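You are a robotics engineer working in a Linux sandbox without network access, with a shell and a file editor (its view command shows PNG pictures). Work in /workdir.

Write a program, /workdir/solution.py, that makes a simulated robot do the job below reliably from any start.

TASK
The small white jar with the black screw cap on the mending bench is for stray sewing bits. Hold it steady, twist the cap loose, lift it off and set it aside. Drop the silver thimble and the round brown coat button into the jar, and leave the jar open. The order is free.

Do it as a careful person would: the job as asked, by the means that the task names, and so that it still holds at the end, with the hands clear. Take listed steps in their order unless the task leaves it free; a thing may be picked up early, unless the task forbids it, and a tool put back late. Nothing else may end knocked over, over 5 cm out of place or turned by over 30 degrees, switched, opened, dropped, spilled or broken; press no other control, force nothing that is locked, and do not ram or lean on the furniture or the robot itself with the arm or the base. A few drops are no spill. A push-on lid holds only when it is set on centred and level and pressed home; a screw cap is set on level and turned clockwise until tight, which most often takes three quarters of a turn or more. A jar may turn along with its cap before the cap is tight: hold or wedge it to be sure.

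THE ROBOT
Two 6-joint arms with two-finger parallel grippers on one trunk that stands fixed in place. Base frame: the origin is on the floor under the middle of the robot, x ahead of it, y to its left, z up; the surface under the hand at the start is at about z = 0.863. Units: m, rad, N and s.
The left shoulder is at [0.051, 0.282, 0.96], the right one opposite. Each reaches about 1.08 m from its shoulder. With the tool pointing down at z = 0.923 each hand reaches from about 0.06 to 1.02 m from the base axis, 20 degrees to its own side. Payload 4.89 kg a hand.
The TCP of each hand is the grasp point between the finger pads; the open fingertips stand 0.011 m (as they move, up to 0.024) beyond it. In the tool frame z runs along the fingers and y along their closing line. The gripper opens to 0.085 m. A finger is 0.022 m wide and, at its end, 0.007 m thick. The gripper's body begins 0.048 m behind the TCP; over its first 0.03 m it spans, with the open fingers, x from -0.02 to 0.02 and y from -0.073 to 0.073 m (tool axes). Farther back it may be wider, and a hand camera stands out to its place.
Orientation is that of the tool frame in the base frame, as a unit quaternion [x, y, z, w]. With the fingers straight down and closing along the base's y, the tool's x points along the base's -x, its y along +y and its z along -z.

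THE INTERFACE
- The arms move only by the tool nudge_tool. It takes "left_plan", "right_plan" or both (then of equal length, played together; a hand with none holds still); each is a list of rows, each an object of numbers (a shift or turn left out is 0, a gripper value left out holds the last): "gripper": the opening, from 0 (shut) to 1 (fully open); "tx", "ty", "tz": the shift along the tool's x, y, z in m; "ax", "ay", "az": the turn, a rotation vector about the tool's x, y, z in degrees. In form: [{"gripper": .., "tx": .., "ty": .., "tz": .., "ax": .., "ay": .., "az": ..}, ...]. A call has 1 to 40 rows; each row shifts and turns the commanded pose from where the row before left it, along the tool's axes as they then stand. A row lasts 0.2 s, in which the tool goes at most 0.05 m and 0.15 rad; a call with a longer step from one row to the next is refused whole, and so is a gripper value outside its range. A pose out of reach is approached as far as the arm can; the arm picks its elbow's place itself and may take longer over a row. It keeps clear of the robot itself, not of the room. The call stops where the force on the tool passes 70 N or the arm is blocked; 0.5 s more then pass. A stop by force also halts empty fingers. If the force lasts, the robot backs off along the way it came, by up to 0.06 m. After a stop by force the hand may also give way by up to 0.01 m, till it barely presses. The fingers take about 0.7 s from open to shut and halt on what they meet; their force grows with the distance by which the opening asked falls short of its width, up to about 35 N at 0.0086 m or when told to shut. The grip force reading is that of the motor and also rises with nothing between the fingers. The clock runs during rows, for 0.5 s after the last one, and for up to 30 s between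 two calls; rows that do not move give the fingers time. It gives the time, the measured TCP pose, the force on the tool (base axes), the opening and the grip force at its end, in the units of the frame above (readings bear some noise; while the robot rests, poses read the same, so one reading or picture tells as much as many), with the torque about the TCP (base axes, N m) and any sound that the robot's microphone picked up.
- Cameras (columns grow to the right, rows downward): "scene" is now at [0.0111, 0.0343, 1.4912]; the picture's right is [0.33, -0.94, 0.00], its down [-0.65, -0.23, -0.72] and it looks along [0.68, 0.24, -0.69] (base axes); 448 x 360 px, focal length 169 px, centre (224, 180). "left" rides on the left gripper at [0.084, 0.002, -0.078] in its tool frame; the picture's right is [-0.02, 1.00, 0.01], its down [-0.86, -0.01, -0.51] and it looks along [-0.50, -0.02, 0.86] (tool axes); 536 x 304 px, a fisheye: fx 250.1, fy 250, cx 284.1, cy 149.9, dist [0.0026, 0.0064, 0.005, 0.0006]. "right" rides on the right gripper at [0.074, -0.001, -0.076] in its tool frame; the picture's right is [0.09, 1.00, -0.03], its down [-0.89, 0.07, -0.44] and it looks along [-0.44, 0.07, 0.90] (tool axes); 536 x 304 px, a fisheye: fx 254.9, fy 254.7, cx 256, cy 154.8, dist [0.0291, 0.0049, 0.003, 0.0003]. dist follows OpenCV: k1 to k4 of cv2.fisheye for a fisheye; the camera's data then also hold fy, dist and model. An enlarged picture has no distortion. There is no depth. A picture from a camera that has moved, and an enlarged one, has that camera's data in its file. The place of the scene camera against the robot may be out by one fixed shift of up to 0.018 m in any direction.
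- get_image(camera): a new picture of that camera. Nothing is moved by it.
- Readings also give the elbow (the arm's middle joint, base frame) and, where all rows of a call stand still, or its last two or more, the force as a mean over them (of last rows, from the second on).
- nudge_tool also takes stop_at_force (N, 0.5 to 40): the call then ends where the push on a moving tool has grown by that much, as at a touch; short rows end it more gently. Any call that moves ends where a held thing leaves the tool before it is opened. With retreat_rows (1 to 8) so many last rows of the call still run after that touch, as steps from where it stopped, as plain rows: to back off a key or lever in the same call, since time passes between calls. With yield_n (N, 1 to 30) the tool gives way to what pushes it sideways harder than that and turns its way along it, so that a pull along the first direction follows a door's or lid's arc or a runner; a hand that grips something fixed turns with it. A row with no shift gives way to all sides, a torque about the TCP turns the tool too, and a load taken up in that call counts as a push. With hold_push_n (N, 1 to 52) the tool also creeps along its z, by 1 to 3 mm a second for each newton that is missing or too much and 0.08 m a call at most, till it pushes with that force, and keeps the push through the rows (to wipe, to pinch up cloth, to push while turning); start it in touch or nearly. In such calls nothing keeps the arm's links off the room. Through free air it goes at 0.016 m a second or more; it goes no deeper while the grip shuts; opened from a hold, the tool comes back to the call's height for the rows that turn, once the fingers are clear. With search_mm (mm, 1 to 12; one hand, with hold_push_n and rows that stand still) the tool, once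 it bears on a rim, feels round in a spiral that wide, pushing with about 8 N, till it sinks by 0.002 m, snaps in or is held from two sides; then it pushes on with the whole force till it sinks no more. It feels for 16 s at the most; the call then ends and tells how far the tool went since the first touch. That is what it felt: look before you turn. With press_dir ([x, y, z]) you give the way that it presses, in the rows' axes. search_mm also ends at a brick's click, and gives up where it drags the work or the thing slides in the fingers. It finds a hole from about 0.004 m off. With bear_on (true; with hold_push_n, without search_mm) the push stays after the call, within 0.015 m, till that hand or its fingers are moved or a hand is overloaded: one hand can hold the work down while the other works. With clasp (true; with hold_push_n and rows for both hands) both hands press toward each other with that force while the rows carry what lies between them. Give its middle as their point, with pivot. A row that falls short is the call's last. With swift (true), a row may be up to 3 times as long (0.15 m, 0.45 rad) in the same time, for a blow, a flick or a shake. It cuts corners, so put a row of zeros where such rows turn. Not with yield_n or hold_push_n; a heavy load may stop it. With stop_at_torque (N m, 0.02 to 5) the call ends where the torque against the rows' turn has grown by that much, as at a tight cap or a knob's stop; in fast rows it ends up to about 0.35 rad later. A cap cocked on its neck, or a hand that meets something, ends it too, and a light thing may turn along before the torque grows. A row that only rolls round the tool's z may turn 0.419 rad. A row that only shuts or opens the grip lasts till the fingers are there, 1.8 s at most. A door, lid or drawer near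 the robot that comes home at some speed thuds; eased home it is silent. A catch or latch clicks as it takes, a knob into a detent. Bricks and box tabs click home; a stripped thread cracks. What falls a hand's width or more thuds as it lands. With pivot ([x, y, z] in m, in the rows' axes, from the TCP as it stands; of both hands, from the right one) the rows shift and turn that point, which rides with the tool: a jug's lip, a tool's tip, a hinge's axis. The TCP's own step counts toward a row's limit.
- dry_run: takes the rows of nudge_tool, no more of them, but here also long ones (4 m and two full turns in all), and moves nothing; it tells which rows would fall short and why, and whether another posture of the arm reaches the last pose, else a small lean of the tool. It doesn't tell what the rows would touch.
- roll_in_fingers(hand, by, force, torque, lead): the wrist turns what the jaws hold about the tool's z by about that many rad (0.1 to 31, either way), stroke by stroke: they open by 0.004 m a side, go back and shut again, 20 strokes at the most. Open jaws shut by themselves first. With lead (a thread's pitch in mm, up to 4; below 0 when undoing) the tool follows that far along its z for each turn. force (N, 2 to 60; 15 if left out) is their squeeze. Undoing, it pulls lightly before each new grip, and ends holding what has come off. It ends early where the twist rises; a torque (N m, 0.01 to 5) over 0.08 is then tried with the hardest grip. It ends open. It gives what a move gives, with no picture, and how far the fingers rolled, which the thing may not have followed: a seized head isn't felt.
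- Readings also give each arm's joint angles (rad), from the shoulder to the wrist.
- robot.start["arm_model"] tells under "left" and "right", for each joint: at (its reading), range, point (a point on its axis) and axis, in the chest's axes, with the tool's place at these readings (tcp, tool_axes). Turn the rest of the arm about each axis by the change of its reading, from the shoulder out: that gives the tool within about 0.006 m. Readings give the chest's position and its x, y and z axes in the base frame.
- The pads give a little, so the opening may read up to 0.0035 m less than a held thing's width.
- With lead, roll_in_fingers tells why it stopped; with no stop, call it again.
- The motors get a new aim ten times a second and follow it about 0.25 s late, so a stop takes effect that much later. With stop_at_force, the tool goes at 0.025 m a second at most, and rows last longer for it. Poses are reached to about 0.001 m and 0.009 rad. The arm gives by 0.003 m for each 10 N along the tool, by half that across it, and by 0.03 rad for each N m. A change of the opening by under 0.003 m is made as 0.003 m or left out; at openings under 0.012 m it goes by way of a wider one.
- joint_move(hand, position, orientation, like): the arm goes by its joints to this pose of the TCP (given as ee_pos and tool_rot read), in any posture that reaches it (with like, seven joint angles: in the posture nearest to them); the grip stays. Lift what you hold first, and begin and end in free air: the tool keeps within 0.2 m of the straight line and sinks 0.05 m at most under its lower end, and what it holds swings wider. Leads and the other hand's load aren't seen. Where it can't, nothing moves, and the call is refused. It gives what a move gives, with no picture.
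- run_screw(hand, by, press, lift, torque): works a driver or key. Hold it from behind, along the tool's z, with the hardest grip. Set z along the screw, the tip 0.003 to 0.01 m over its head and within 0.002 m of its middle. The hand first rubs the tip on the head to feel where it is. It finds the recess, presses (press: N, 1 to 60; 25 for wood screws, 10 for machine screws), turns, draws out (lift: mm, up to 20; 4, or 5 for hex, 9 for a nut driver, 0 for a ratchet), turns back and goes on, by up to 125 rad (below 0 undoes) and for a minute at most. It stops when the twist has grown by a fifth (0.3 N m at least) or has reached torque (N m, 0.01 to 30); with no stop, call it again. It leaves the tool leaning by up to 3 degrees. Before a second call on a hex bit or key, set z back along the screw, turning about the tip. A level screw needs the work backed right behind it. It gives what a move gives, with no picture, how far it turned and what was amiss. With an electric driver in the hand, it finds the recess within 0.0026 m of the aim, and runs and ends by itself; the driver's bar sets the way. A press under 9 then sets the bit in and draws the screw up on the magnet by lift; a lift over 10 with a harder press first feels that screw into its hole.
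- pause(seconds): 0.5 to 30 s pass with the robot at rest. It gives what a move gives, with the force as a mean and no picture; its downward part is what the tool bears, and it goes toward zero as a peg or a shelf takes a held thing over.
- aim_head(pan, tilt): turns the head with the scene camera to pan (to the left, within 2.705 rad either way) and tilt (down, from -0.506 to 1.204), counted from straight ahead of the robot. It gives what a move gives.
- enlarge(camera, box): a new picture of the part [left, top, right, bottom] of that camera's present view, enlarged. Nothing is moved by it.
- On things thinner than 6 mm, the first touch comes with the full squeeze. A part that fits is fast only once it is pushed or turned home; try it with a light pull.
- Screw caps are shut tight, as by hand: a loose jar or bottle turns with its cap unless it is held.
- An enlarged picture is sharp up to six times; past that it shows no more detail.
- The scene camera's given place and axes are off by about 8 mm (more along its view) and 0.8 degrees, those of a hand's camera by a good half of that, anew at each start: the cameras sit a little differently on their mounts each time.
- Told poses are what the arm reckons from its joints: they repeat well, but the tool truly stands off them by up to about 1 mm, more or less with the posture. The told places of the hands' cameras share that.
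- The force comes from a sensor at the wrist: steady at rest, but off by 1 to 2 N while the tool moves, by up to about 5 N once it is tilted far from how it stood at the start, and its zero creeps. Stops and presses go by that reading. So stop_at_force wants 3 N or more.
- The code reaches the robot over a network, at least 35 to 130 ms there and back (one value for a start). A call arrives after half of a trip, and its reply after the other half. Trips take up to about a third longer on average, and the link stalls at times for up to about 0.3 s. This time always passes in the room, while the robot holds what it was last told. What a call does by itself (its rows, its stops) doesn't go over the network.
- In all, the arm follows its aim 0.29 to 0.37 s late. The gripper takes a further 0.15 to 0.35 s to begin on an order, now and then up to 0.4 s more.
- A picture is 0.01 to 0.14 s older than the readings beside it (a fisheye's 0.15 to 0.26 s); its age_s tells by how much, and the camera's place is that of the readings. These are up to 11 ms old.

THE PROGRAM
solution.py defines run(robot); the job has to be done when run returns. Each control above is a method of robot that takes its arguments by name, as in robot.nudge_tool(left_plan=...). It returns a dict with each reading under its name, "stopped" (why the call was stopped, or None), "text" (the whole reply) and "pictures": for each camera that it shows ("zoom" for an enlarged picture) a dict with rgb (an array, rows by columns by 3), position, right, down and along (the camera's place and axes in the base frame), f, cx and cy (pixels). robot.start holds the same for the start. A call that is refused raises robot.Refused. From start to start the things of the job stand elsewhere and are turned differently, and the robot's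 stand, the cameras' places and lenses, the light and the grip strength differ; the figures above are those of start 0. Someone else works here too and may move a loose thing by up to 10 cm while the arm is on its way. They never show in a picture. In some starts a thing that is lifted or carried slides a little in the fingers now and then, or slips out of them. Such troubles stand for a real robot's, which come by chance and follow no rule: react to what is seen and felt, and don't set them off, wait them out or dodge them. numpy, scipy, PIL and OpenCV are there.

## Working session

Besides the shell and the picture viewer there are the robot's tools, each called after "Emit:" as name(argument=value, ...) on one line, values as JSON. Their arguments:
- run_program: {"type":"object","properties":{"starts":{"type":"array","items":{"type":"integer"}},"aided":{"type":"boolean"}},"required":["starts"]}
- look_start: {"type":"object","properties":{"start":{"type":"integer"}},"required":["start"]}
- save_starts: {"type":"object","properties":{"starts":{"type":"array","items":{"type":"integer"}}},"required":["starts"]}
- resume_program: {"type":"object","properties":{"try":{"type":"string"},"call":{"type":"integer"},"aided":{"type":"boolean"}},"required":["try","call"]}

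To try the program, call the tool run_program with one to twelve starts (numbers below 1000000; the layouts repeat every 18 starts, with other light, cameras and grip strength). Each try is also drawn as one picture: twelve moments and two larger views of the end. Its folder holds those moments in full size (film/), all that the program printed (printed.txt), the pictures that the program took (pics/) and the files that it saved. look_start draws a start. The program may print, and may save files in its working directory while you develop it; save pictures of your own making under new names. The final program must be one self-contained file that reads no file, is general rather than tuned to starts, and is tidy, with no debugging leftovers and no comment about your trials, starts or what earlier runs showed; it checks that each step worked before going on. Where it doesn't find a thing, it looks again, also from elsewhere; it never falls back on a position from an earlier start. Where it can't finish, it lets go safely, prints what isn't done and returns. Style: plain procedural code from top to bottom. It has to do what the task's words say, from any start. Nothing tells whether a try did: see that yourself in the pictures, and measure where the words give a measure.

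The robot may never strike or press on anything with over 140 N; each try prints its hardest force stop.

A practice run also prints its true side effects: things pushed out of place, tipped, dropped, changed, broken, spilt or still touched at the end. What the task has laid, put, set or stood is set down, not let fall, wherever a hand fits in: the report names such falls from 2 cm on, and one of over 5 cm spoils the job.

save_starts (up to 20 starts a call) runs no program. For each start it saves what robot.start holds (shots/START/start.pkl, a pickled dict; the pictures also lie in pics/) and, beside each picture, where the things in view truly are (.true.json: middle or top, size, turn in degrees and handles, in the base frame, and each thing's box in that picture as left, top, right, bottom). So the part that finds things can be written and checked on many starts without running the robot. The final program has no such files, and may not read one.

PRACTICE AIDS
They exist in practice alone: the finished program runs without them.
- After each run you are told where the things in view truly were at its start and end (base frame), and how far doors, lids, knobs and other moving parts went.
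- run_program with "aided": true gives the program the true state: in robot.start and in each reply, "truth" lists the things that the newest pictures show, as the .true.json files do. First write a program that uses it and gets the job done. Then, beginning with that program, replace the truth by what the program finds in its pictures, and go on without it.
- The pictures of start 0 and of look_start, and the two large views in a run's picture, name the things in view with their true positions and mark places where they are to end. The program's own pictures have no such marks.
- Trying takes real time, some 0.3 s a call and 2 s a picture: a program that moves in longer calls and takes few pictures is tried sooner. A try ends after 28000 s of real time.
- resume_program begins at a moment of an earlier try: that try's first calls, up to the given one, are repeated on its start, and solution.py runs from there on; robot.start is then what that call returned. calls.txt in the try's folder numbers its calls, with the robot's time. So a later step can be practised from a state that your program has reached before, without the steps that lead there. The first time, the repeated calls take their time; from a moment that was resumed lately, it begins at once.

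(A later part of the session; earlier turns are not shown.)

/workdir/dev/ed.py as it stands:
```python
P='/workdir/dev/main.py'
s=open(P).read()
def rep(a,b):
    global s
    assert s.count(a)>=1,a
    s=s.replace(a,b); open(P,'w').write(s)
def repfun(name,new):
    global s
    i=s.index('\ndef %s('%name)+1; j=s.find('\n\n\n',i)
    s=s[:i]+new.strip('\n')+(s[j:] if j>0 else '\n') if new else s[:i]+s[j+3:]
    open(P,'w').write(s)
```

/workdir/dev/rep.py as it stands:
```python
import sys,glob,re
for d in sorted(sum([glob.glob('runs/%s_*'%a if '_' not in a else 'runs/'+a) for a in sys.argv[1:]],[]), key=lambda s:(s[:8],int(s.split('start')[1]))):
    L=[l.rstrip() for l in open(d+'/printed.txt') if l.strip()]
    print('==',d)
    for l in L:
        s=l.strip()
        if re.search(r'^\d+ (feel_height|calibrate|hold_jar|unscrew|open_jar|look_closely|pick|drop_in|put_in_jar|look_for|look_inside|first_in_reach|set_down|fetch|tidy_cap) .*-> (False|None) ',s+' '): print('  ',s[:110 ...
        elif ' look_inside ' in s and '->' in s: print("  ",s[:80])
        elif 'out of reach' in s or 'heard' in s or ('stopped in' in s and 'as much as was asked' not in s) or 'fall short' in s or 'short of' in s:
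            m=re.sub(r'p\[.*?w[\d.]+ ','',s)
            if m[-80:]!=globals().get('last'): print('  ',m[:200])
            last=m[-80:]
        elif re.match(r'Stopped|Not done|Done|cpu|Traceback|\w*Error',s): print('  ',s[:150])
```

```bash
cd /workdir; sed -n 520,910p dev/main.py
```

```text
    top = rig["jar"] + UP * (JAR_HEIGHT + tip_reach(0.02))
    move(rig, "right", top + UP * 0.025)
    touched = not move(rig, "right", top - UP * 0.025, step=0.002, touch=5)
    foot = tool_pose(rig, "right")[0][2] - tip_reach(0.02) - JAR_HEIGHT
    move(rig, "right", rig["jar"] + UP * (HOVER + 0.04))
    set_grip(rig, "right", 0.085)
    if not (touched and track_jar(rig, "right")):
        return False
    rig["bench"] = rig["jar"][2] = foot
    return True


def calibrate(rig, hand):
    """Sights the jar from three sides. The rays must meet, which tells where the camera truly sits."""
    left_sides, right_sides, start = [], [], rig["jar"]
    for yaw, back in ((110, 0.0), (180, 0.04), (250, 0.0)):
        move(rig, hand, np.r_[start + UP * (HOVER + 0.02) - tool_axes(yaw, 90)[:, 0] * back, yaw, 90])
        fit = track_jar(rig, hand, 0.03)
        if not fit:
            return False
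        across = np.eye(3) - np.outer(fit["ray"], fit["ray"])
        left_sides.append(across @ np.c_[tool_pose(rig, hand)[1], -np.eye(3, 2)])
        right_sides.append(across @ (start - fit["place"]))
    matrix, wanted = np.vstack(left_sides), np.concatenate(right_sides)
    answer = np.linalg.lstsq(matrix, wanted, rcond=None)[0]
    if np.abs(matrix @ answer - wanted).max() > 0.0015 or np.linalg.norm(answer[:3]) > 0.03:
        return False
    rig["camera error"][hand] += answer[:3]
    rig["jar"] = start + [*answer[3:], 0]
    park(rig, hand)
    return True


def calibrate_scene(rig):
    """Shifts the scene camera so that it sees the jar where the hands found it."""
    fit = sight_jar(rig, "scene", rig["jar"], 0.04)
    if fit["score"] > 0.55:
        rig["camera error"]["scene"] += rig["jar"] - fit["place"]


def at_the_jar(rig, step, *arguments):
    """Does a step that needs the jar's place, finding the jar anew each time that it fails."""
    for _ in range(4):
        if step(rig, *arguments):
            return
        find_jar(rig)
    raise RuntimeError(f"the step '{step.__name__}' failed again and again")


# ---------------------------------------------------------------- fetching and carrying

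def look_closely(rig, hand, name, place, fallen):
    """Hovers over a find and checks it, from a side where the jar doesn't hide it. A doubtful one takes two looks."""
    def hidden(yaw):
        eye = place + UP * HOVER + tool_axes(yaw, 90) @ rig["cameras"][hand]["position"]
        return past_jar(rig, place, eye) < min(JAR_RADIUS + 0.012, apart(place, rig["jar"]))

    fits = []
    for yaw in sorted((180, 215, 145, 250, 110), key=hidden)[:4]:
        way = first_in_reach(rig, hand, ([aim_for_tips(place + UP * (HOVER - 0.011), yaw, tilt, 0.085)]
                                         for tilt in (90, 70, 105)))
        if not way:
            continue
        if apart(rig["aim"][hand][:3], place) > 0.05 or rig["aim"][hand][2] > way[0][2] + 0.05:
            move(rig, hand, way[0] - (0.05, 0, 0, 0, 0))
        move(rig, hand, way[0], step=0.005, touch=8)
        pic = picture(rig, hand, place, 0.065)
        fit = pic and recognise(pic, name, place, 0.03, fallen)
        if fit and (fit["score"] > 0.66 or any(apart(fit["place"], other["place"]) < 0.005 for other in fits)):
            return fit
        fits += [fit] if fit else []
    return None


def plan_pick(rig, hand, fit, width, tried):
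    """The way down to a thing that keeps the fingers clearest of the jar, of other things and of ways that failed."""
    place = fit["place"]
    points = level_grid(place, 0.15, 0.003)
    bare = bare_bench([picture(rig, hand), picture(rig, "scene")], points, place)
    clutter = points[~bare & (apart(points, place) > width / 2 + 0.006)]
    jar_wall = polar_grid(rig["jar"] + UP * 0.045, np.array([JAR_RADIUS]))[:, 0]
    # Upright fingers meet the bench with their whole width, so they may stand off a little from the jar.
    crowding = np.clip(JAR_RADIUS + 0.026 - apart(place, rig["jar"]), 0, 0.006)
    targets = {90: place + crowding * unit((place - rig["jar"]) * (1, 1, 0)), 78: place, 102: place, 65: place}

    def cost(pose):
        yaw, tilt = pose
        axes = tool_axes(yaw, tilt)
        offsets = (np.abs((things - targets[tilt]) @ axes)[:, :2] for things in (clutter, jar_wall))
        to_clutter, to_jar = (np.linalg.norm(np.maximum(offset - (0.018, 0.05), 0), axis=1) for offset in offsets)
        return (abs(yaw - 180) / 90 + ((tilt - 90) / 6) ** 2 + 20 * (fit["axis"] @ axes[:, 1]) ** 2
                + 0.05 * np.exp(-to_clutter / 0.004).sum() + 5 * np.exp(-to_jar / 0.005).sum()
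                + 3 * sum(apart(aim[:3], place) < 0.02 and abs(aim[3] - yaw) < 40 and aim[4] == tilt for aim in tried))

    poses = sorted(((yaw, tilt) for yaw in range(90, 271, 10) for tilt in targets), key=cost)
    return first_in_reach(rig, hand, ([aim_for_tips(targets[tilt] + UP * height, yaw, tilt, width)
                                       for height in (HOVER - 0.024, 0.006, -0.008)] for yaw, tilt in poses))


def pick(rig, hand, name, fit, tried):
    """Straddles the thing, feels for the bench and grips it. True if it is then in the fingers."""
    width, lift = PICKING[name]
    way = plan_pick(rig, hand, fit, width, tried)
    if not way:
        return False
    above, low, through = way
    tried.append(low)
    set_grip(rig, hand, width)
    if (move(rig, hand, above, step=0.005, touch=8) and move(rig, hand, low, step=0.005, touch=5)
            and not move(rig, hand, through, step=0.001, touch=4)):
        shift(rig, hand, UP * lift)
        set_grip(rig, hand, 0.0)
        if holds(rig, hand, name):
            rig["taken from"][hand] = fit["place"]
            return True
        set_grip(rig, hand, width)
    rise(rig, hand)
    set_grip(rig, hand, 0.085)
    return False


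def fetch(rig, name, hint, fallen):
    """Finds a thing and grips it, with the nearer hand that also reaches the jar. Returns the hand, or None."""
    tried = []
    for _ in range(8):
        found = search(rig, name, hint, fallen)
        if not found and fallen:
            break
        if found:
            place = found["place"]
            spans = {hand: (apart(place, base), apart(rig["jar"], base)) for hand, base in rig["base"].items()}
            hand = min(spans, key=lambda hand: (max(*spans[hand], REACH), spans[hand]))
            park(rig, *SIDES)
            fit = look_closely(rig, hand, name, place, fallen)
            if not fit:
                rig["mistaken"][name].append(place)
            elif pick(rig, hand, name, fit, tried):
                return hand
            else:
                hint = fit["place"]
            find_jar(rig)
        fallen = True
    return None


def carry(rig, hand, goal):
    """Lifts the load and takes it to (x, y, z, yaw, tilt), going round the cap to stay over bare bench."""
    if not rise(rig, hand, step=0.02):
        return False
    if rig["cap"] is not None:
        nearest = min(np.linspace(rig["aim"][hand], goal, 30), key=lambda aim: apart(aim[:3], rig["cap"]))
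        if apart(nearest[:3], rig["cap"]) < 0.05:
            nearest[:2] = rig["cap"][:2] + 0.065 * unit(nearest[:2] - rig["cap"][:2] + (0.01, 0))
            if not move(rig, hand, nearest, step=0.02):
                return False
    return move(rig, hand, goal, step=0.02)


def set_down(rig, hand, places):
    """Lowers the load at the first of the places where it meets the bench itself, and lets go.

    Returns that place, or None if the load got away.
    """
    width, resting = opening(rig, hand), None
    for place in places:
        if (carry(rig, hand, np.r_[place + UP * HOVER, rig["aim"][hand][3:]])
                and move(rig, hand, place + UP * 0.08, step=0.02)):
            move(rig, hand, place + UP * 0.01, step=0.003, touch=5)
        if opening(rig, hand) < width - 0.004:
            break
        if rig["aim"][hand][2] < rig["bench"] + 0.033:
            resting = place
            break
    let_go(rig, hand)
    return resting


# ---------------------------------------------------------------- opening the jar

def ways_to_hold(rig):
    """Ways for the left hand to come at the jar so that its wrist lies level or higher, clear of the bench."""
    x, y, _ = rig["jar"] - rig["base"]["left"]
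    wrist_to_tcp = 0.361
    level = 360 + np.degrees(np.arctan2(y, x) - np.arccos(min(1.0, wrist_to_tcp / np.hypot(x, y))))
    for yaw in min(level - 6, 255) - np.roll((0, 15, 30), rig["blocked holds"] // 2):
        beside = rig["jar"] - 0.04 * tool_axes(yaw, HOLD_TILT)[:, 2]
        yield [np.r_[beside + UP * (HOVER + 0.02), yaw, 70], np.r_[beside + UP * (HOVER - 0.02), yaw, HOLD_TILT],
               *(np.r_[spot + UP * HOLD_HEIGHT, yaw, HOLD_TILT] for spot in (beside, rig["jar"]))]


def hold_jar(rig):
    """Takes the body of the jar from the side with the left hand, looking at it before each stage."""
    way = first_in_reach(rig, "left", ways_to_hold(rig))
    if not way:
        raise RuntimeError("the left hand can't reach round the jar")
    planned_for = rig["jar"]
    if not (move(rig, "left", way[0]) and track_jar(rig, "left", 0.03)
            and move(rig, "left", way[1] + np.r_[rig["jar"] - planned_for, 0, 0])):
        return False
    for aim in way[2:]:
        if not track_jar(rig, "left"):
            return False
        if not move(rig, "left", aim[:3] + rig["jar"] - planned_for, step=0.005, touch=7):
            rig["blocked holds"] += 1
            return False
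    if not track_jar(rig, "left"):
        return False
    set_grip(rig, "left", 0.0)
    return holds(rig, "left", "jar")


def leave_jar(rig):
    """Opens the tilted left hand and takes it up and away from the jar."""
    set_grip(rig, "left", 0.085)
    shift(rig, "left", UP * 0.02 - 0.015 * tool_pose(rig, "left")[1][:, 2], step=0.01)
    rise(rig, "left", step=0.02)
    move(rig, "left", np.r_[rig["aim"]["left"][:4] + (0, 0, 0.03, 0), 70])
    park(rig, "left")


def places_for_cap(rig):
    """Bare places on the bench to the right of the jar, the best first."""
    jar, cell = rig["jar"], 0.003
    points = level_grid(jar, 0.4, cell)
    bare = bare_bench([picture(rig, "scene"), picture(rig, "right")], points, jar + (0.03, -0.1, 0))
    room = cv2.distanceTransform(bare.astype(np.uint8), cv2.DIST_L2, 5) * cell
    from_arm = apart(points, rig["base"]["right"])
    usable = ((room > 0.04) & (points[..., 1] < jar[1] - 0.07) & (points[..., 0] < jar[0] + 0.12)
              & (np.abs(apart(points, jar) - 0.23) < 0.1) & (from_arm > 0.25) & (from_arm < REACH))
    worth = np.minimum(room, 0.08) - 0.1 * apart(points, jar)
    places = []
    while usable.any() and len(places) < 3:
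        places.append(points[usable][np.argmax(worth[usable])])
        usable &= apart(points, places[-1]) > 0.06
    if not places:
        raise RuntimeError("there is no bare place for the cap")
    return places


def sight_cap(rig):
    """Where the right hand's camera sees the cap on the held jar, or None if it sees the mouth open."""
    jar, yaw = rig["jar"], rig["aim"]["left"][3] - SWING
    move(rig, "right", np.r_[jar + UP * (HOVER + 0.03) + 0.015 * tool_axes(yaw + SWING, 90)[:, 0], yaw, 90])
    fit = sight_jar(rig, "right", jar, 0.006)
    if fit["shape"] == "open jar" and fit["score"] > 0.55:
        return None
    seat = jar + UP * (JAR_HEIGHT - CAP_HEIGHT)
    fit = match(picture(rig, "right", seat, 0.08), "cap", seat, 0.03)
    return np.r_[fit["place"][:2], jar[2]] if fit["score"] > 0.45 and apart(fit["place"], jar) > 0.006 else jar


def unscrew(rig, place):
    """Turns the cap anticlockwise, stroke by stroke, until a light pull lifts it. True if it is in the hand."""
    middle, risen = rig["aim"]["left"][3], 0.0
    grip = place + UP * (JAR_HEIGHT - CAP_DEPTH + tip_reach(0.061))
    move(rig, "right", grip + UP * 0.035)
    if not move(rig, "right", grip, step=0.004, touch=6):
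        return False
    for stroke in range(10):
        set_grip(rig, "right", 0.0)
        if not (holds(rig, "right", "cap") and holds(rig, "left", "jar")):
            return False
        if stroke or not rig["cap freed"]:
            risen = min(risen + CAP_PITCH * 2 * SWING / 360, 0.005)
            move(rig, "right", np.r_[grip + UP * risen, middle + SWING])
        if stroke >= 2 or rig["cap freed"]:
            lifted = shift(rig, "right", UP * 0.016, step=0.001, touch=7)
            if lifted or not holds(rig, "right", "cap"):
                rig["cap freed"] = True
                return lifted and move(rig, "right", np.r_[grip + UP * 0.035, middle], step=0.01)
        set_grip(rig, "right", 0.073)
        move(rig, "right", np.r_[grip + UP * risen, middle - SWING])
    return False


def open_jar(rig):
    """Holds the jar, takes its cap off and sets it aside. True if the jar is then seen to be open."""
    opened = False
    if hold_jar(rig):
        places = places_for_cap(rig)
        for _ in range(3):
            cap = sight_cap(rig)
            opened = cap is None
            if opened:
                break
            if unscrew(rig, cap):
                rig["taken from"]["right"] = places[0]
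                rig["cap"] = set_down(rig, "right", places)
            else:
                let_go(rig, "right")
        park(rig, "right")
    leave_jar(rig)
    return opened


def tidy_cap(rig):
    """Fetches a cap that got away and sets it aside properly. True once it has been set down."""
    for _ in range(3):
        if rig["cap"] is not None:
            break
        places = places_for_cap(rig)
        hand = fetch(rig, "cap", rig["jar"], True)
        if not hand:
            break
        rig["cap"] = set_down(rig, hand, places)
    return rig["cap"] is not None


# ---------------------------------------------------------------- filling the jar

def drop_in(rig, hand, name):
    """Carries the thing to the jar and lets it go right at the mouth. True once the hand is empty."""
    if carry(rig, hand, np.r_[rig["jar"] + (0.015, 0, HOVER), 180, 90]) or holds(rig, hand, name):
        fit = track_jar(rig, hand, 0.03)
        if not fit or fit["shape"] != "open jar":
            return False
        mouth = rig["jar"] + UP * (RIM_HEIGHT + tip_reach(opening(rig, hand)) + 0.002)
        over_mouth = (move(rig, hand, mouth + UP * 0.025, step=0.02) and move(rig, hand, mouth, step=0.004, touch=5)
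                      and track_jar(rig, hand) and apart(rig["jar"], mouth) < 0.008)
        if not over_mouth and holds(rig, hand, name):
            return False
    let_go(rig, hand)
    return True


def look_inside(rig, hand):
    """Looks at the jar's floor from straight above and notes which of the two things lie on it."""
    yaw = 180 + 50 * SIDES[hand]
    camera = tool_axes(yaw, 75) @ (rig["cameras"][hand]["position"] + rig["camera error"][hand])
    over = rig["jar"]
    move(rig, hand, np.r_[over - camera * (1, 1, 0) + UP * HOVER, yaw, 75])
    if not track_jar(rig, hand, 0.03):
        return False
    if apart(over, rig["jar"]) > 0.005:
        shift(rig, hand, rig["jar"] - over)
    floor = rig["jar"] + UP * 0.004
    rig["inside"] = contents(picture(rig, hand, floor, 0.055), floor)
    return True


def put_in_jar(rig, name):
    """Drops the thimble or the button into the jar, fetching it anew if it gets away. True once it is seen inside."""
    hint = rig["jar"]
    for attempt in range(5):
        hand = fetch(rig, name, hint, attempt > 0)
        if not hand:
            break
        at_the_jar(rig, drop_in, hand, name)
        hint = rig["aim"][hand][:3]
        if apart(hint, rig["jar"]) < 0.08:
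            at_the_jar(rig, look_inside, hand)
            if rig["inside"][name]:
                return True
    return False


# ---------------------------------------------------------------- the job

def clear_hands(rig):
    """Sets down whatever is still held and takes both hands away."""
    for hand in ("right", "left"):
        if hand in rig["taken from"]:
            set_down(rig, hand, [rig["taken from"][hand]])
        elif rig["aim"][hand][4] < 45:
            leave_jar(rig)
        elif opening(rig, hand) < 0.08:
            let_go(rig, hand)
        park(rig, hand)


def run(robot):
    rig = set_up(robot)
    undone = {"jar": "the jar isn't open", "cap": "the cap isn't set aside",
              "button": "the brown button isn't seen in the jar", "thimble": "the thimble isn't seen in the jar"}
    try:
        find_jar(rig)
        at_the_jar(rig, feel_height)
        at_the_jar(rig, calibrate, "right")
        at_the_jar(rig, calibrate, "left")
        calibrate_scene(rig)
        at_the_jar(rig, open_jar)
        del undone["jar"]
        if tidy_cap(rig):
            del undone["cap"]
        for name in ("button", "thimble"):
            if put_in_jar(rig, name):
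                del undone[name]
    except (RuntimeError, robot.Refused) as trouble:
        print("Stopped:", trouble)
    clear_hands(rig)
    print("Not done: " + "; ".join(undone.values()) if undone else "Done: the thimble and the button are in the open jar.")
```

```bash
cd /workdir; cat dev/rep.sh; cat dev/dbg.py; for s in 54 55 62; do echo "=== $s"; grep -n -B12 -A14 "pick  right thimble.*False" runs/019_start$s/printed.txt | cut -c1-190; done
```

```text
python dev/rep.py $@ | cut -c1-170 | grep -v "look_inside" | awk '{if ($2=="look_for") {n++} else {if(n) print "   look_for x" n; n=0; print}}'


# ---- debug wrapper
import pickle as _pk, time as _time
np.set_printoptions(precision=4, suppress=True, linewidth=200)
_D = {"depth": 0, "rig": None, "keep": [], "truth": {}}
def _fmt(v):
        if "score" in v: return "fit(%s %.2f %s%s)" % (v["shape"], v["score"], v.get("place"), "" if v.get("axis", UP)[2] == 1 else " axis %s" % v["axis"].round(2))
        return "" if "robot" in v or "rgb" in v else str(v)
    if isinstance(v, list): return "list%d" % len(v) + (str(v[0]) if v and len(v) < 4 and v is not UPRIGHT else "")
    if isinstance(v, (float, np.floating)): return "%.4f" % v
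    return str(getattr(v, "__name__", v)) if not isinstance(v, _Spy) else ""
def _wrap(name, pre=False):
    f = globals().get(name)
    if f is None: return
    def g(*a, **k):
        args = " ".join(_fmt(x) for x in list(a) + list(k.values()))
        if pre: print("  " * _D["depth"] + ">", name, args)
        _D["depth"] += 1
        try: r = f(*a, **k)
        finally: _D["depth"] -= 1
        if name == "set_up": _D["rig"] = r
        rig = _D["rig"]; ex = ""
        if name in ("move", "set_grip"):
            n = rig["now"]; h = a[1]
            ex = "p%s F%s Tz%s w%s %s" % (n[h + "_ee_pos"], n[h + "_wrist_force"], n[h + "_torque"][2], n[h + "_gripper_width"],
                 [l[:200] for l in n["text"].split("\n") if not l.startswith(("left_", "right_", "left joints", "right joints", "chest", "head", "time"))] or "")
        if name.startswith("calibrate"): ex = str(rig["camera error"]) + str(rig["jar"])
        if name == "look_inside": _D["keep"].append(("inside", _D["pic"], rig["jar"].copy(), dict(_D["truth"]))); ex = str(rig["inside"])
        if name == "sight_cap": _D["keep"].append(("cap", _D["pic"], rig["jar"].copy(), dict(_D["truth"])))
        if name == "picture": _D["pic"] = r; return r
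        if name == "move" and _D.get("n") is rig["now"]: return r
        if name in ("move", "set_grip"): _D["n"] = rig["now"]
        if name == "recognise": _D["keep"].append(("rec", a, r, dict(_D["truth"])))
        print("  " * _D["depth"] + "%.0f" % (rig["now"]["time"] if rig else 0), name, args, "->", _fmt(r), ex)
        return r
    g.__name__ = name
    globals()[name] = g
for _n in "set_up picture move set_grip match darkness recognise sight_jar first_in_reach places_for_cap calibrate_scene".split(): _wrap(_n)
for _n in "find_jar look_for feel_height calibrate hold_jar unscrew set_down open_jar look_closely pick drop_in put_in_jar look_inside sight_cap fetch tidy_cap".split(): _wrap(_n, True)
class _Spy:
    def __init__(s, robot): s.r = robot; s.start = robot.start; s.Refused = robot.Refused; s.see(robot.start)
    def see(s, r):
        for t in r.get("truth") or []:
            if t["name"] in ("odds jar", "odds jar cap", "thimble", "coat button"):
                v = (t["centre"], t["tilt"])
                if t["name"] == "coat button":
                    if v not in _D.setdefault("bs", []): _D["bs"].append(v); print("TRUE", t["name"], v, t["yaw"])
                    _D["truth"]["buttons"] = list(_D["bs"])
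                elif _D["truth"].get(t["name"]) != v: _D["truth"][t["name"]] = v; print("TRUE", t["name"], v, t["yaw"])
        return r
    def __getattr__(s, n):
        return lambda **k: s.see(getattr(s.r, n)(**k))
_run = run
def run(robot):
    t0 = _time.process_time()
    try: _run(_Spy(robot))
    finally:
        _pk.dump(_D["keep"], open("keep.pkl", "wb"))
        print("cpu %.0f" % (_time.process_time() - t0)); print(" " * 3000)
=== 54
257-    194 look_closely  right thimble [ 0.598  -0.0247  0.8621] False -> fit(thimble 0.81 [ 0.609  -0.0259  0.8621]) 
258-    > pick  right thimble fit(thimble 0.81 [ 0.609  -0.0259  0.8621]) list0
259-      194 first_in_reach  right <genexpr> -> list3[  0.609   -0.0259   0.991  180.      90.    ] 
260-      196 set_grip  right 0.0360 -> None p[0.5969, -0.0254, 0.9913] F[-1.1, 0.5, 0.9] Tz0.0 w0.036 
261-      197 move  right [  0.609   -0.0259   0.991  180.      90.    ] 0.0050 8 -> True p[0.6079, -0.0275, 0.9896] F[-1.2, 0.4, 0.5] Tz-0.02 w0.0356 
262-      202 move  right [  0.609   -0.0259   0.891  180.      90.    ] 0.0050 5 -> True p[0.6075, -0.0268, 0.8899] F[-0.3, 1.0, 0.9] Tz0.01 w0.0356 
263-      204 move  right [  0.609   -0.0259   0.877  180.      90.    ] 0.0010 4 -> False p[0.6076, -0.0268, 0.8852] F[-0.4, 1.4, 1.8] Tz-0.01 w0.036 ["stopped in row 9 (right hand): the fo
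264-      206 move  right [ 0.609  -0.0259  0.8902] -> True p[0.6073, -0.0268, 0.8905] F[0.0, 0.4, 0.8] Tz-0.02 w0.036 
265-      207 set_grip  right 0.0000 -> None p[0.6073, -0.0268, 0.8905] F[0.2, 0.6, 1.0] Tz-0.03 w0.0 
266-      209 set_grip  right 0.0360 -> None p[0.6073, -0.0268, 0.8905] F[0.1, 0.4, 0.7] Tz-0.03 w0.036 
267-      211 move  right [ 0.609  -0.0259  0.9921] -> True p[0.6078, -0.0268, 0.9919] F[-0.5, 1.0, 0.0] Tz-0.02 w0.036 
268-      212 set_grip  right 0.0850 -> None p[0.6078, -0.0268, 0.9918] F[-0.3, 0.7, 0.4] Tz-0.02 w0.0852 
269:    212 pick  right thimble fit(thimble 0.81 [ 0.609  -0.0259  0.8621]) list0 -> False 
270-    > find_jar 
271-      216 move  right (np.float64(0.4), -0.32, np.float64(1.1421000000000001), 180, 80) -> True p[0.4004, -0.3208, 1.1425] F[0.1, 0.8, 0.5] Tz0.0 w0.0852 
272-        216 match  shut jar [0.3957 0.0099 0.8621] 0.0350 -> fit(shut jar 0.57 [0.394  0.0097 0.8621]) 
273-        216 match  open jar [0.3957 0.0099 0.8621] 0.0350 -> fit(open jar 0.78 [0.3972 0.0106 0.8621]) 
274-      216 sight_jar  scene [0.3957 0.0099 0.8621] 0.0350 -> fit(open jar 0.78 [0.3972 0.0106 0.8621]) 
275-    216 find_jar  -> None 
276-    > look_for  scene thimble [ 0.609  -0.0259  0.8621] True
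277-        216 match  thimble [0.5506 0.004  0.8621] 0.0200 list38 -> fit(thimble 0.66 [0.5492 0.0012 0.8621]) 
278-        216 match  button [0.5492 0.0012 0.8621] 0.0080 -> fit(button 0.30 [0.5518 0.0005 0.8621]) 
279-        216 match  bobbin [0.5492 0.0012 0.8621] 0.0080 -> fit(bobbin 0.31 [0.5518 0.0013 0.8621]) 
280-      216 recognise  thimble [0.5506 0.004  0.8621] 0.0200 True -> fit(thimble 0.66 [0.5492 0.0012 0.8621]) 
281-    216 look_for  scene thimble [ 0.609  -0.0259  0.8621] True -> fit(thimble 0.66 [0.5492 0.0012 0.8621]) 
282-    > look_closely  left thimble [0.5492 0.0012 0.8621] True
283-      216 first_in_reach  left <genexpr> -> list1[  0.5492   0.0012   0.9921 180.      90.    ] 
=== 55
298-    194 look_closely  right thimble [ 0.3845 -0.0273  0.8514] False -> fit(thimble 0.72 [ 0.3831 -0.0255  0.8514]) 
299-    > pick  right thimble fit(thimble 0.72 [ 0.3831 -0.0255  0.8514]) list0
300-      194 first_in_reach  right <genexpr> -> list3[  0.3831  -0.0255   0.9803 180.      90.    ] 
301-      196 set_grip  right 0.0360 -> None p[0.3833, -0.0264, 0.9823] F[0.1, -0.2, 0.0] Tz0.0 w0.036 
302-      198 move  right [  0.3831  -0.0255   0.9803 180.      90.    ] 0.0050 8 -> True p[0.3814, -0.025, 0.9818] F[0.6, 0.1, -0.1] Tz-0.02 w0.036 
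303-      203 move  right [  0.3831  -0.0255   0.8803 180.      90.    ] 0.0050 5 -> True p[0.3808, -0.0246, 0.8816] F[0.3, -0.3, 0.5] Tz0.0 w0.036 
304-      205 move  right [  0.3831  -0.0255   0.8663 180.      90.    ] 0.0010 4 -> False p[0.3814, -0.0246, 0.8752] F[0.7, 0.1, 0.7] Tz0.01 w0.036 ["stopped in row 10 (right hand): the for
305-      207 move  right [ 0.3831 -0.0255  0.8802] -> True p[0.3812, -0.0247, 0.8802] F[0.1, -0.2, -0.1] Tz-0.01 w0.036 
306-      208 set_grip  right 0.0000 -> None p[0.3812, -0.0247, 0.8802] F[0.3, -0.2, 0.2] Tz-0.01 w0.0 
307-      210 set_grip  right 0.0360 -> None p[0.3812, -0.0247, 0.8802] F[0.3, -0.5, -0.1] Tz-0.01 w0.036 
308-      212 move  right [ 0.3831 -0.0255  0.9814] -> True p[0.3813, -0.0247, 0.9809] F[0.0, -0.2, -0.1] Tz-0.02 w0.036 
309-      213 set_grip  right 0.0850 -> None p[0.3813, -0.0246, 0.9808] F[0.1, -0.1, -0.2] Tz-0.02 w0.0851 
310:    213 pick  right thimble fit(thimble 0.72 [ 0.3831 -0.0255  0.8514]) list0 -> False 
311-    > find_jar 
312-      216 move  right (np.float64(0.32), -0.32, np.float64(1.1314000000000002), 180, 80) -> True p[0.3195, -0.3192, 1.1296] F[0.4, 0.0, 1.1] Tz-0.02 w0.0851 
313-        216 match  shut jar [ 0.317  -0.0217  0.8514] 0.0350 -> fit(shut jar 0.59 [ 0.3154 -0.0223  0.8514]) 
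314-        216 match  open jar [ 0.317  -0.0217  0.8514] 0.0350 -> fit(open jar 0.84 [ 0.3185 -0.0219  0.8514]) 
315-      216 sight_jar  scene [ 0.317  -0.0217  0.8514] 0.0350 -> fit(open jar 0.84 [ 0.3185 -0.0219  0.8514]) 
316-    216 find_jar  -> None 
317-    > look_for  scene thimble [ 0.3831 -0.0255  0.8514] True
318-        216 match  thimble [0.3589 0.012  0.8514] 0.0200 list38 -> fit(thimble 0.36 [ 0.3593 -0.0048  0.8514] axis [-0.86  0.5  -0.14]) 
319-      216 recognise  thimble [0.3589 0.012  0.8514] 0.0200 True -> None 
320-        216 match  thimble [ 0.3277 -0.0737  0.8514] 0.0200 list38 -> fit(thimble 0.39 [ 0.328  -0.0536  0.8514] axis [ 0.86 -0.5  -0.14]) 
321-      216 recognise  thimble [ 0.3277 -0.0737  0.8514] 0.0200 True -> None 
322-        216 match  thimble [0.4411 0.0265 0.8514] 0.0200 list38 -> fit(thimble 0.74 [0.4417 0.0254 0.8514]) 
323-        216 match  button [0.4417 0.0254 0.8514] 0.0080 -> fit(button 0.32 [0.4445 0.0263 0.8514]) 
324-        216 match  bobbin [0.4417 0.0254 0.8514] 0.0080 -> fit(bobbin 0.36 [0.4397 0.0253 0.8514]) 
=== 62
309-    182 look_closely  right thimble [ 0.3291 -0.1917  0.8595] False -> fit(thimble 0.75 [ 0.3291 -0.1913  0.8595]) 
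310-    > pick  right thimble fit(thimble 0.75 [ 0.3291 -0.1913  0.8595]) list0
311-      182 first_in_reach  right <genexpr> -> list3[  0.3291  -0.1913   0.9884 180.      90.    ] 
312-      184 set_grip  right 0.0360 -> None p[0.3292, -0.1912, 0.9893] F[-1.0, -0.1, -0.5] Tz0.0 w0.0365 
313-      185 move  right [  0.3291  -0.1913   0.9884 180.      90.    ] 0.0050 8 -> True p[0.3293, -0.1912, 0.9882] F[-0.7, 0.0, -0.3] Tz0.0 w0.0365 
314-      190 move  right [  0.3291  -0.1913   0.8884 180.      90.    ] 0.0050 5 -> True p[0.3292, -0.191, 0.8881] F[-0.2, 0.1, 0.6] Tz0.01 w0.0365 
315-      192 move  right [  0.3291  -0.1913   0.8744 180.      90.    ] 0.0010 4 -> False p[0.3296, -0.1908, 0.8829] F[-0.5, 0.4, 0.1] Tz0.01 w0.0365 ["stopped in row 10 (right hand): the f
316-      194 move  right [ 0.3291 -0.1913  0.8879] -> True p[0.3293, -0.1909, 0.8882] F[-0.4, 0.4, -0.5] Tz-0.01 w0.0365 
317-      195 set_grip  right 0.0000 -> None p[0.3293, -0.1909, 0.8882] F[-0.3, 0.2, -0.5] Tz-0.01 w0.0 
318-      196 set_grip  right 0.0360 -> None p[0.3293, -0.1909, 0.8882] F[-0.7, 0.3, -0.5] Tz-0.01 w0.0361 
319-      198 move  right [ 0.3291 -0.1913  0.9895] -> True p[0.3287, -0.191, 0.9898] F[-0.6, 0.1, -0.4] Tz-0.01 w0.0361 
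320-      200 set_grip  right 0.0850 -> None p[0.3287, -0.191, 0.9898] F[-0.5, 0.0, -0.5] Tz-0.01 w0.0847 
321:    200 pick  right thimble fit(thimble 0.75 [ 0.3291 -0.1913  0.8595]) list0 -> False 
322-    > find_jar 
323-      202 move  right (np.float64(0.39), -0.32, np.float64(1.1395), 180, 80) -> True p[0.3902, -0.3195, 1.1394] F[-1.2, 0.7, -0.2] Tz0.03 w0.0847 
324-        202 match  shut jar [ 0.3927 -0.0024  0.8595] 0.0350 -> fit(shut jar 0.56 [ 0.3903 -0.0024  0.8595]) 
325-        202 match  open jar [ 0.3927 -0.0024  0.8595] 0.0350 -> fit(open jar 0.79 [ 0.3935 -0.0011  0.8595]) 
326-      202 sight_jar  scene [ 0.3927 -0.0024  0.8595] 0.0350 -> fit(open jar 0.79 [ 0.3935 -0.0011  0.8595]) 
327-    202 find_jar  -> None 
328-    > look_for  scene thimble [ 0.3291 -0.1913  0.8595] True
329-        202 match  thimble [ 0.2565 -0.2167  0.8595] 0.0200 list38 -> fit(thimble 0.71 [ 0.2567 -0.2185  0.8595]) 
330-        202 match  button [ 0.2567 -0.2185  0.8595] 0.0080 -> fit(button 0.41 [ 0.2568 -0.2212  0.8595]) 
331-        202 match  bobbin [ 0.2567 -0.2185  0.8595] 0.0080 -> fit(bobbin 0.40 [ 0.256  -0.2173  0.8595]) 
332-      202 recognise  thimble [ 0.2565 -0.2167  0.8595] 0.0200 True -> fit(thimble 0.71 [ 0.2567 -0.2185  0.8595]) 
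333-    202 look_for  scene thimble [ 0.3291 -0.1913  0.8595] True -> fit(thimble 0.71 [ 0.2567 -0.2185  0.8595]) 
334-    > look_closely  right thimble [ 0.2567 -0.2185  0.8595] True
335-      202 first_in_reach  right <genexpr> -> list1[  0.2567  -0.2185   0.9895 180.      90.    ] 
```

```bash
cd /workdir; awk 'length>120 {print FILENAME": "FNR": "length}' dev/main.py
python - <<'EOF'
import ast,re
src=open('dev/main.py').read()
t=ast.parse(src)
names=[n.name for n in t.body if isinstance(n,ast.FunctionDef)]+[x.id for n in t.body if isinstance(n,ast.Assign) for x in n.targets]
for n in names:
    c=len(re.findall(r'\b'+n+r'\b',src))
    if c<2: print("unused",n)
for f in ast.walk(t):
    if isinstance(f,ast.FunctionDef):
        st={x.id for x in ast.walk(f) if isinstance(x,ast.Name) and isinstance(x.ctx,ast.Store)}|{a.arg for a in f.args.args}
        ld={x.id for x in ast.walk(f) if isinstance(x,ast.Name) and isinstance(x.ctx,ast.Load)}
        if st-ld-{'_'}: print(f.name,st-ld)
for k in set(re.findall(r'rig\["([a-z ]+)"\]',src)): print(k, len(re.findall('"'+k+'"',src)),end="; ")
EOF
grep -n -i "truth\|debug\|trial\|pickle\|open(" dev/main.py
```

```text
dev/main.py: 910: 123
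unused run
taken from 8; bench 6; aim 18; robot 6; now 9; jar 45; camera error 5; cap freed 4; inside 3; cameras 6; cap 21; blocked holds 3; mistaken 3; base 5; 
```

```bash
cd /workdir/dev; python - <<'EOF'
from ed import *
rep('''    print("Not done: " + "; ".join(undone.values()) if undone else "Done: the thimble and the button are in the open jar.")''',
'''    if undone:
        print("Not done:", "; ".join(undone.values()))
    else:
        print("Done: the thimble and the button are in the open jar.")''')
EOF
cd ..; tail -8 dev/main.py; cp dev/main.py solution.py; cp dev/main.py dev/main_v3.py; python -c "import solution" && echo ok; md5sum solution.py
```

```text
                del undone[name]
    except (RuntimeError, robot.Refused) as trouble:
        print("Stopped:", trouble)
    clear_hands(rig)
    if undone:
        print("Not done:", "; ".join(undone.values()))
    else:
        print("Done: the thimble and the button are in the open jar.")
ok
bfca5e11b50c0050cbf4f208bd70e86a  solution.py
```

Emit:
run_program(starts=[108,109,110,111,112,113,114,115,116,117,118,119])

```text
start 108: the program ran to its end; ended at 297 s after 208 calls; force stops 0; side effects: none; picture: runs/020_start108/film.png
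truly, at the start (base frame, m): odds jar middle [0.396, 0.011, 0.9], turned -174.0 degrees; thimble middle [0.606, -0.027, 0.873], turned -161.0 degrees; coat button middle [0.264, 0.353, 0.865], turned 66.0 degrees; thread tension dial middle [0.75, 0.173, 1.098], turned to 90.0 degrees (shut 0.0, open 180.0); heat press clamp lever middle [0.733, 0.446, 1.076], turned to 100.0 degrees (shut 0.0, open 100.0); presser foot lever middle [0.795, 0.294, 1.026], slid to 0.0002 (shut 0.0, open 0.015); thread spool middle [0.512, -0.109, 0.888], turned -137.0 degrees; thread spool middle [0.548, -0.233, 0.888], turned -132.0 degrees; needle bar middle [0.78, 0.253, 0.992], slid to -0.0 (shut 0.0, open 0.014); bobbin winder middle [0.796, -0.026, 1.14], slid to 0.0 (shut 0.0, open 0.014); cocktail napkin middle [0.592, 0.194, 0.864], its own corners [[0.499, 0.283, 0.864], [0.503, 0.106, 0.864], [0.68, 0.108, 0.864], [0.676, 0.285, 0.864]], 100% lying open; shuttle cover middle [0.711, 0.247, 0.904], turned to -0.0 degrees (shut 0.0, open 80.0); sewing machine run switch middle [0.761, -0.041, 0.988], turned to -10.0 degrees (shut -10.0, open 10.0); sewing machine handwheel middle [0.832, -0.102, 1.073], turned to 0.0 degrees (shut 0.0, open 360.0); iron-on patch middle [0.608, 0.417, 0.864], turned -161.0 degrees; empty bobbin middle [0.639, -0.211, 0.869], turned 153.0 degrees
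truly, at the end (base frame, m): odds jar middle [0.394, 0.01, 0.9], turned -175.0 degrees; thimble middle [0.386, 0.009, 0.878], turned -167.0 degrees; coat button middle [0.389, 0.006, 0.869], turned -179.0 degrees; thread spool middle [0.548, -0.233, 0.888], turned -132.0 degrees; odds jar cap middle [0.394, -0.12, 0.871], turned 76.0 degrees; sewing tape measure middle [0.592, -0.306, 0.87], turned 83.0 degrees; iron-on patch middle [0.521, 0.486, 0.864], turned 160.0 degrees; thread spool middle [0.512, -0.109, 0.888], turned -137.0 degrees; lint roller middle [0.665, -0.427, 0.889], turned -168.0 degrees; cocktail napkin middle [0.592, 0.194, 0.864], its own corners [[0.499, 0.283, 0.864], [0.503, 0.106, 0.864], [0.68, 0.108, 0.864], [0.676, 0.285, 0.864]], 100% lying open; iron-on patch middle [0.608, 0.417, 0.864], turned -161.0 degrees; heat press clamp lever middle [0.733, 0.446, 1.076], turned to 100.0 degrees (shut 0.0, open 100.0); empty bobbin middle [0.639, -0.211, 0.869], turned 153.0 degrees; thread tension dial middle [0.75, 0.173, 1.098], turned to 90.0 degrees (shut 0.0, open 180.0); heat press dial middle [0.627, 0.526, 0.894], turned to 0.0 degrees (shut 0.0, open 200.0); size tab middle [0.496, -0.045, 0.864], turned -120.0 degrees
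truly, parts that move: thread tension dial turns from 0 (shut) to 180 (open) degrees: 90 at the start, 90 to 90 on the way, 90 at the end; heat press clamp lever turns from 0 (shut) to 100 (open) degrees: 100 at the start, 100 to 100 on the way, 100 at the end; presser foot lever slides from 0 (shut) to 15 (open) mm: 0.2 at the start, 0.2 to 0.2 on the way, 0.2 at the end; needle bar slides from 0 (shut) to 14 (open) mm: -0 at the start, -0 to -0 on the way, -0 at the end; bobbin winder slides from 0 (shut) to 14 (open) mm: 0 at the start, 0 to 0 on the way, 0 at the end; shuttle cover turns from 0 (shut) to 80 (open) degrees: -0 at the start, -0 to -0 on the way, -0 at the end; sewing machine run switch turns from -10 (shut) to 10 (open) degrees: -10 at the start, -10 to -10 on the way, -10 at the end; sewing machine handwheel turns from 0 (shut) to 360 (open) degrees: 0 at the start, 0 to 0 on the way, 0 at the end
Done: the thimble and the button are in the open jar.

start 109: the program ran to its end; ended at 229 s after 181 calls; force stops 0; side effects: none; picture: runs/020_start109/film.png
truly, at the start (base frame, m): odds jar middle [0.32, -0.022, 0.888], turned 174.0 degrees; thimble middle [0.383, -0.026, 0.861], turned 12.0 degrees; coat button middle [0.387, 0.013, 0.853], turned -67.0 degrees; thread tension dial middle [0.744, 0.07, 1.087], turned to 90.0 degrees (shut 0.0, open 180.0); bobbin winder middle [0.765, -0.133, 1.129], slid to 0.0 (shut 0.0, open 0.014); sewing machine handwheel middle [0.792, -0.212, 1.062], turned to 0.0 degrees (shut 0.0, open 360.0); sewing machine run switch middle [0.729, -0.144, 0.977], turned to -10.0 degrees (shut -10.0, open 10.0); thread spool middle [0.485, -0.263, 0.877], turned -148.0 degrees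; thread spool middle [0.551, -0.177, 0.877], turned -166.0 degrees; heat press clamp lever middle [0.759, 0.344, 1.065], turned to 100.0 degrees (shut 0.0, open 100.0); needle bar middle [0.783, 0.146, 0.98], slid to -0.0 (shut 0.0, open 0.014); presser foot lever middle [0.803, 0.185, 1.015], slid to 0.0002 (shut 0.0, open 0.015); cocktail napkin middle [0.59, 0.11, 0.852], its own corners [[0.508, 0.209, 0.852], [0.49, 0.033, 0.852], [0.667, 0.014, 0.853], [0.684, 0.19, 0.853]], 100% lying open; empty bobbin middle [0.558, -0.255, 0.858], turned 154.0 degrees; shuttle cover middle [0.715, 0.148, 0.892], turned to -0.0 degrees (shut 0.0, open 80.0); iron-on patch middle [0.577, 0.303, 0.853], turned -114.0 degrees
truly, at the end (base frame, m): odds jar middle [0.321, -0.022, 0.888], turned 176.0 degrees; thimble middle [0.319, -0.04, 0.863], turned -103.0 degrees; coat button middle [0.324, -0.022, 0.857], turned -106.0 degrees; thread spool middle [0.485, -0.263, 0.877], turned -148.0 degrees; odds jar cap middle [0.315, -0.151, 0.859], turned 67.0 degrees; sewing tape measure middle [0.49, -0.414, 0.86], turned -68.0 degrees; size tab middle [0.405, -0.162, 0.852], turned -59.0 degrees; empty bobbin middle [0.558, -0.255, 0.858], turned 154.0 degrees; thread spool middle [0.551, -0.177, 0.877], turned -166.0 degrees; iron-on patch middle [0.577, 0.303, 0.853], turned -114.0 degrees; iron-on patch middle [0.608, 0.38, 0.853], turned -138.0 degrees; lint roller middle [0.619, -0.452, 0.877], turned -115.0 degrees; coat button middle [0.476, -0.044, 0.853], turned 178.0 degrees; denim offcut middle [0.583, 0.51, 0.853], its own corners [[0.514, 0.584, 0.853], [0.511, 0.446, 0.854], [0.648, 0.438, 0.853], [0.651, 0.575, 0.854]], 100% lying open; empty bobbin middle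 [0.634, -0.188, 0.858], turned -139.0 degrees; heat press dial middle [0.664, 0.435, 0.883], turned to 0.0 degrees (shut 0.0, open 200.0)
truly, parts that move: thread tension dial turns from 0 (shut) to 180 (open) degrees: 90 at the start, 90 to 90 on the way, 90 at the end; bobbin winder slides from 0 (shut) to 14 (open) mm: 0 at the start, 0 to 0 on the way, 0 at the end; sewing machine handwheel turns from 0 (shut) to 360 (open) degrees: 0 at the start, 0 to 0 on the way, 0 at the end; sewing machine run switch turns from -10 (shut) to 10 (open) degrees: -10 at the start, -10 to -10 on the way, -10 at the end; heat press clamp lever turns from 0 (shut) to 100 (open) degrees: 100 at the start, 100 to 100 on the way, 100 at the end; needle bar slides from 0 (shut) to 14 (open) mm: -0 at the start, -0 to -0 on the way, -0 at the end; presser foot lever slides from 0 (shut) to 15 (open) mm: 0.2 at the start, 0.2 to 0.2 on the way, 0.2 at the end; shuttle cover turns from 0 (shut) to 80 (open) degrees: -0 at the start, -0 to -0 on the way, -0 at the end
Done: the thimble and the button are in the open jar.

start 110: the program ran to its end; ended at 255 s after 181 calls; force stops 0; side effects: none; picture: runs/020_start110/film.png
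truly, at the start (base frame, m): odds jar middle [0.269, -0.008, 0.89], turned -167.0 degrees; thimble middle [0.434, -0.161, 0.863], turned 110.0 degrees; coat button middle [0.393, 0.176, 0.855], turned 140.0 degrees; thread tension dial middle [0.707, 0.09, 1.088], turned to 90.0 degrees (shut 0.0, open 180.0); heat press clamp lever middle [0.712, 0.364, 1.066], turned to 100.0 degrees (shut 0.0, open 100.0); bobbin winder middle [0.737, -0.112, 1.131], slid to 0.0 (shut 0.0, open 0.014); presser foot lever middle [0.762, 0.207, 1.017], slid to 0.0002 (shut 0.0, open 0.015); sewing machine handwheel middle [0.767, -0.19, 1.063], turned to 0.0 degrees (shut 0.0, open 360.0); needle bar middle [0.744, 0.168, 0.982], slid to -0.0 (shut 0.0, open 0.014); sewing machine run switch middle [0.701, -0.125, 0.978], turned to -10.0 degrees (shut -10.0, open 10.0); shuttle cover middle [0.675, 0.167, 0.894], turned to -0.0 degrees (shut 0.0, open 80.0); thread spool middle [0.473, -0.242, 0.878], turned 164.0 degrees; cocktail napkin middle [0.552, 0.124, 0.854], its own corners [[0.466, 0.219, 0.854], [0.455, 0.043, 0.854], [0.633, 0.031, 0.854], [0.643, 0.208, 0.854]], 100% lying open; thread spool middle [0.541, -0.191, 0.878], turned 179.0 degrees; iron-on patch middle [0.487, 0.332, 0.854], turned -108.0 degrees; iron-on patch middle [0.607, 0.308, 0.854], turned -170.0 degrees
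truly, at the end (base frame, m): odds jar middle [0.269, -0.009, 0.89], turned -166.0 degrees; thimble middle [0.267, 0.009, 0.866], turned 66.0 degrees; coat button middle [0.27, -0.016, 0.859], turned -40.0 degrees; thread spool middle [0.473, -0.242, 0.878], turned 164.0 degrees; iron-on patch middle [0.487, 0.332, 0.854], turned -108.0 degrees; odds jar cap middle [0.34, -0.118, 0.861], turned 83.0 degrees; empty bobbin middle [0.536, -0.291, 0.859], turned -178.0 degrees; thread spool middle [0.541, -0.191, 0.878], turned 179.0 degrees; lint roller middle [0.561, -0.505, 0.879], turned 151.0 degrees; sewing tape measure middle [0.59, -0.352, 0.861], turned -67.0 degrees; iron-on patch middle [0.607, 0.308, 0.854], turned -170.0 degrees; heat press clamp lever middle [0.712, 0.364, 1.066], turned to 100.0 degrees (shut 0.0, open 100.0); denim offcut middle [0.529, 0.523, 0.855], its own corners [[0.458, 0.594, 0.855], [0.46, 0.457, 0.856], [0.597, 0.454, 0.854], [0.595, 0.591, 0.856]], 100% lying open; heat press dial middle [0.613, 0.452, 0.884], turned to 0.0 degrees (shut 0.0, open 200.0); size tab middle [0.401, -0.034, 0.854], turned -40.0 degrees; empty bobbin middle [0.591, -0.18, 0.859], turned 176.0 degrees
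truly, parts that move: thread tension dial turns from 0 (shut) to 180 (open) degrees: 90 at the start, 90 to 90 on the way, 90 at the end; heat press clamp lever turns from 0 (shut) to 100 (open) degrees: 100 at the start, 100 to 100 on the way, 100 at the end; bobbin winder slides from 0 (shut) to 14 (open) mm: 0 at the start, 0 to 0 on the way, 0 at the end; presser foot lever slides from 0 (shut) to 15 (open) mm: 0.2 at the start, 0.2 to 0.2 on the way, 0.2 at the end; sewing machine handwheel turns from 0 (shut) to 360 (open) degrees: 0 at the start, 0 to 0 on the way, 0 at the end; needle bar slides from 0 (shut) to 14 (open) mm: -0 at the start, -0 to -0 on the way, -0 at the end; sewing machine run switch turns from -10 (shut) to 10 (open) degrees: -10 at the start, -10 to -10 on the way, -10 at the end; shuttle cover turns from 0 (shut) to 80 (open) degrees: -0 at the start, -0 to -0 on the way, -0 at the end
Done: the thimble and the button are in the open jar.

start 111: the program ran to its end; ended at 225 s after 161 calls; force stops 0; side effects: none; picture: runs/020_start111/film.png
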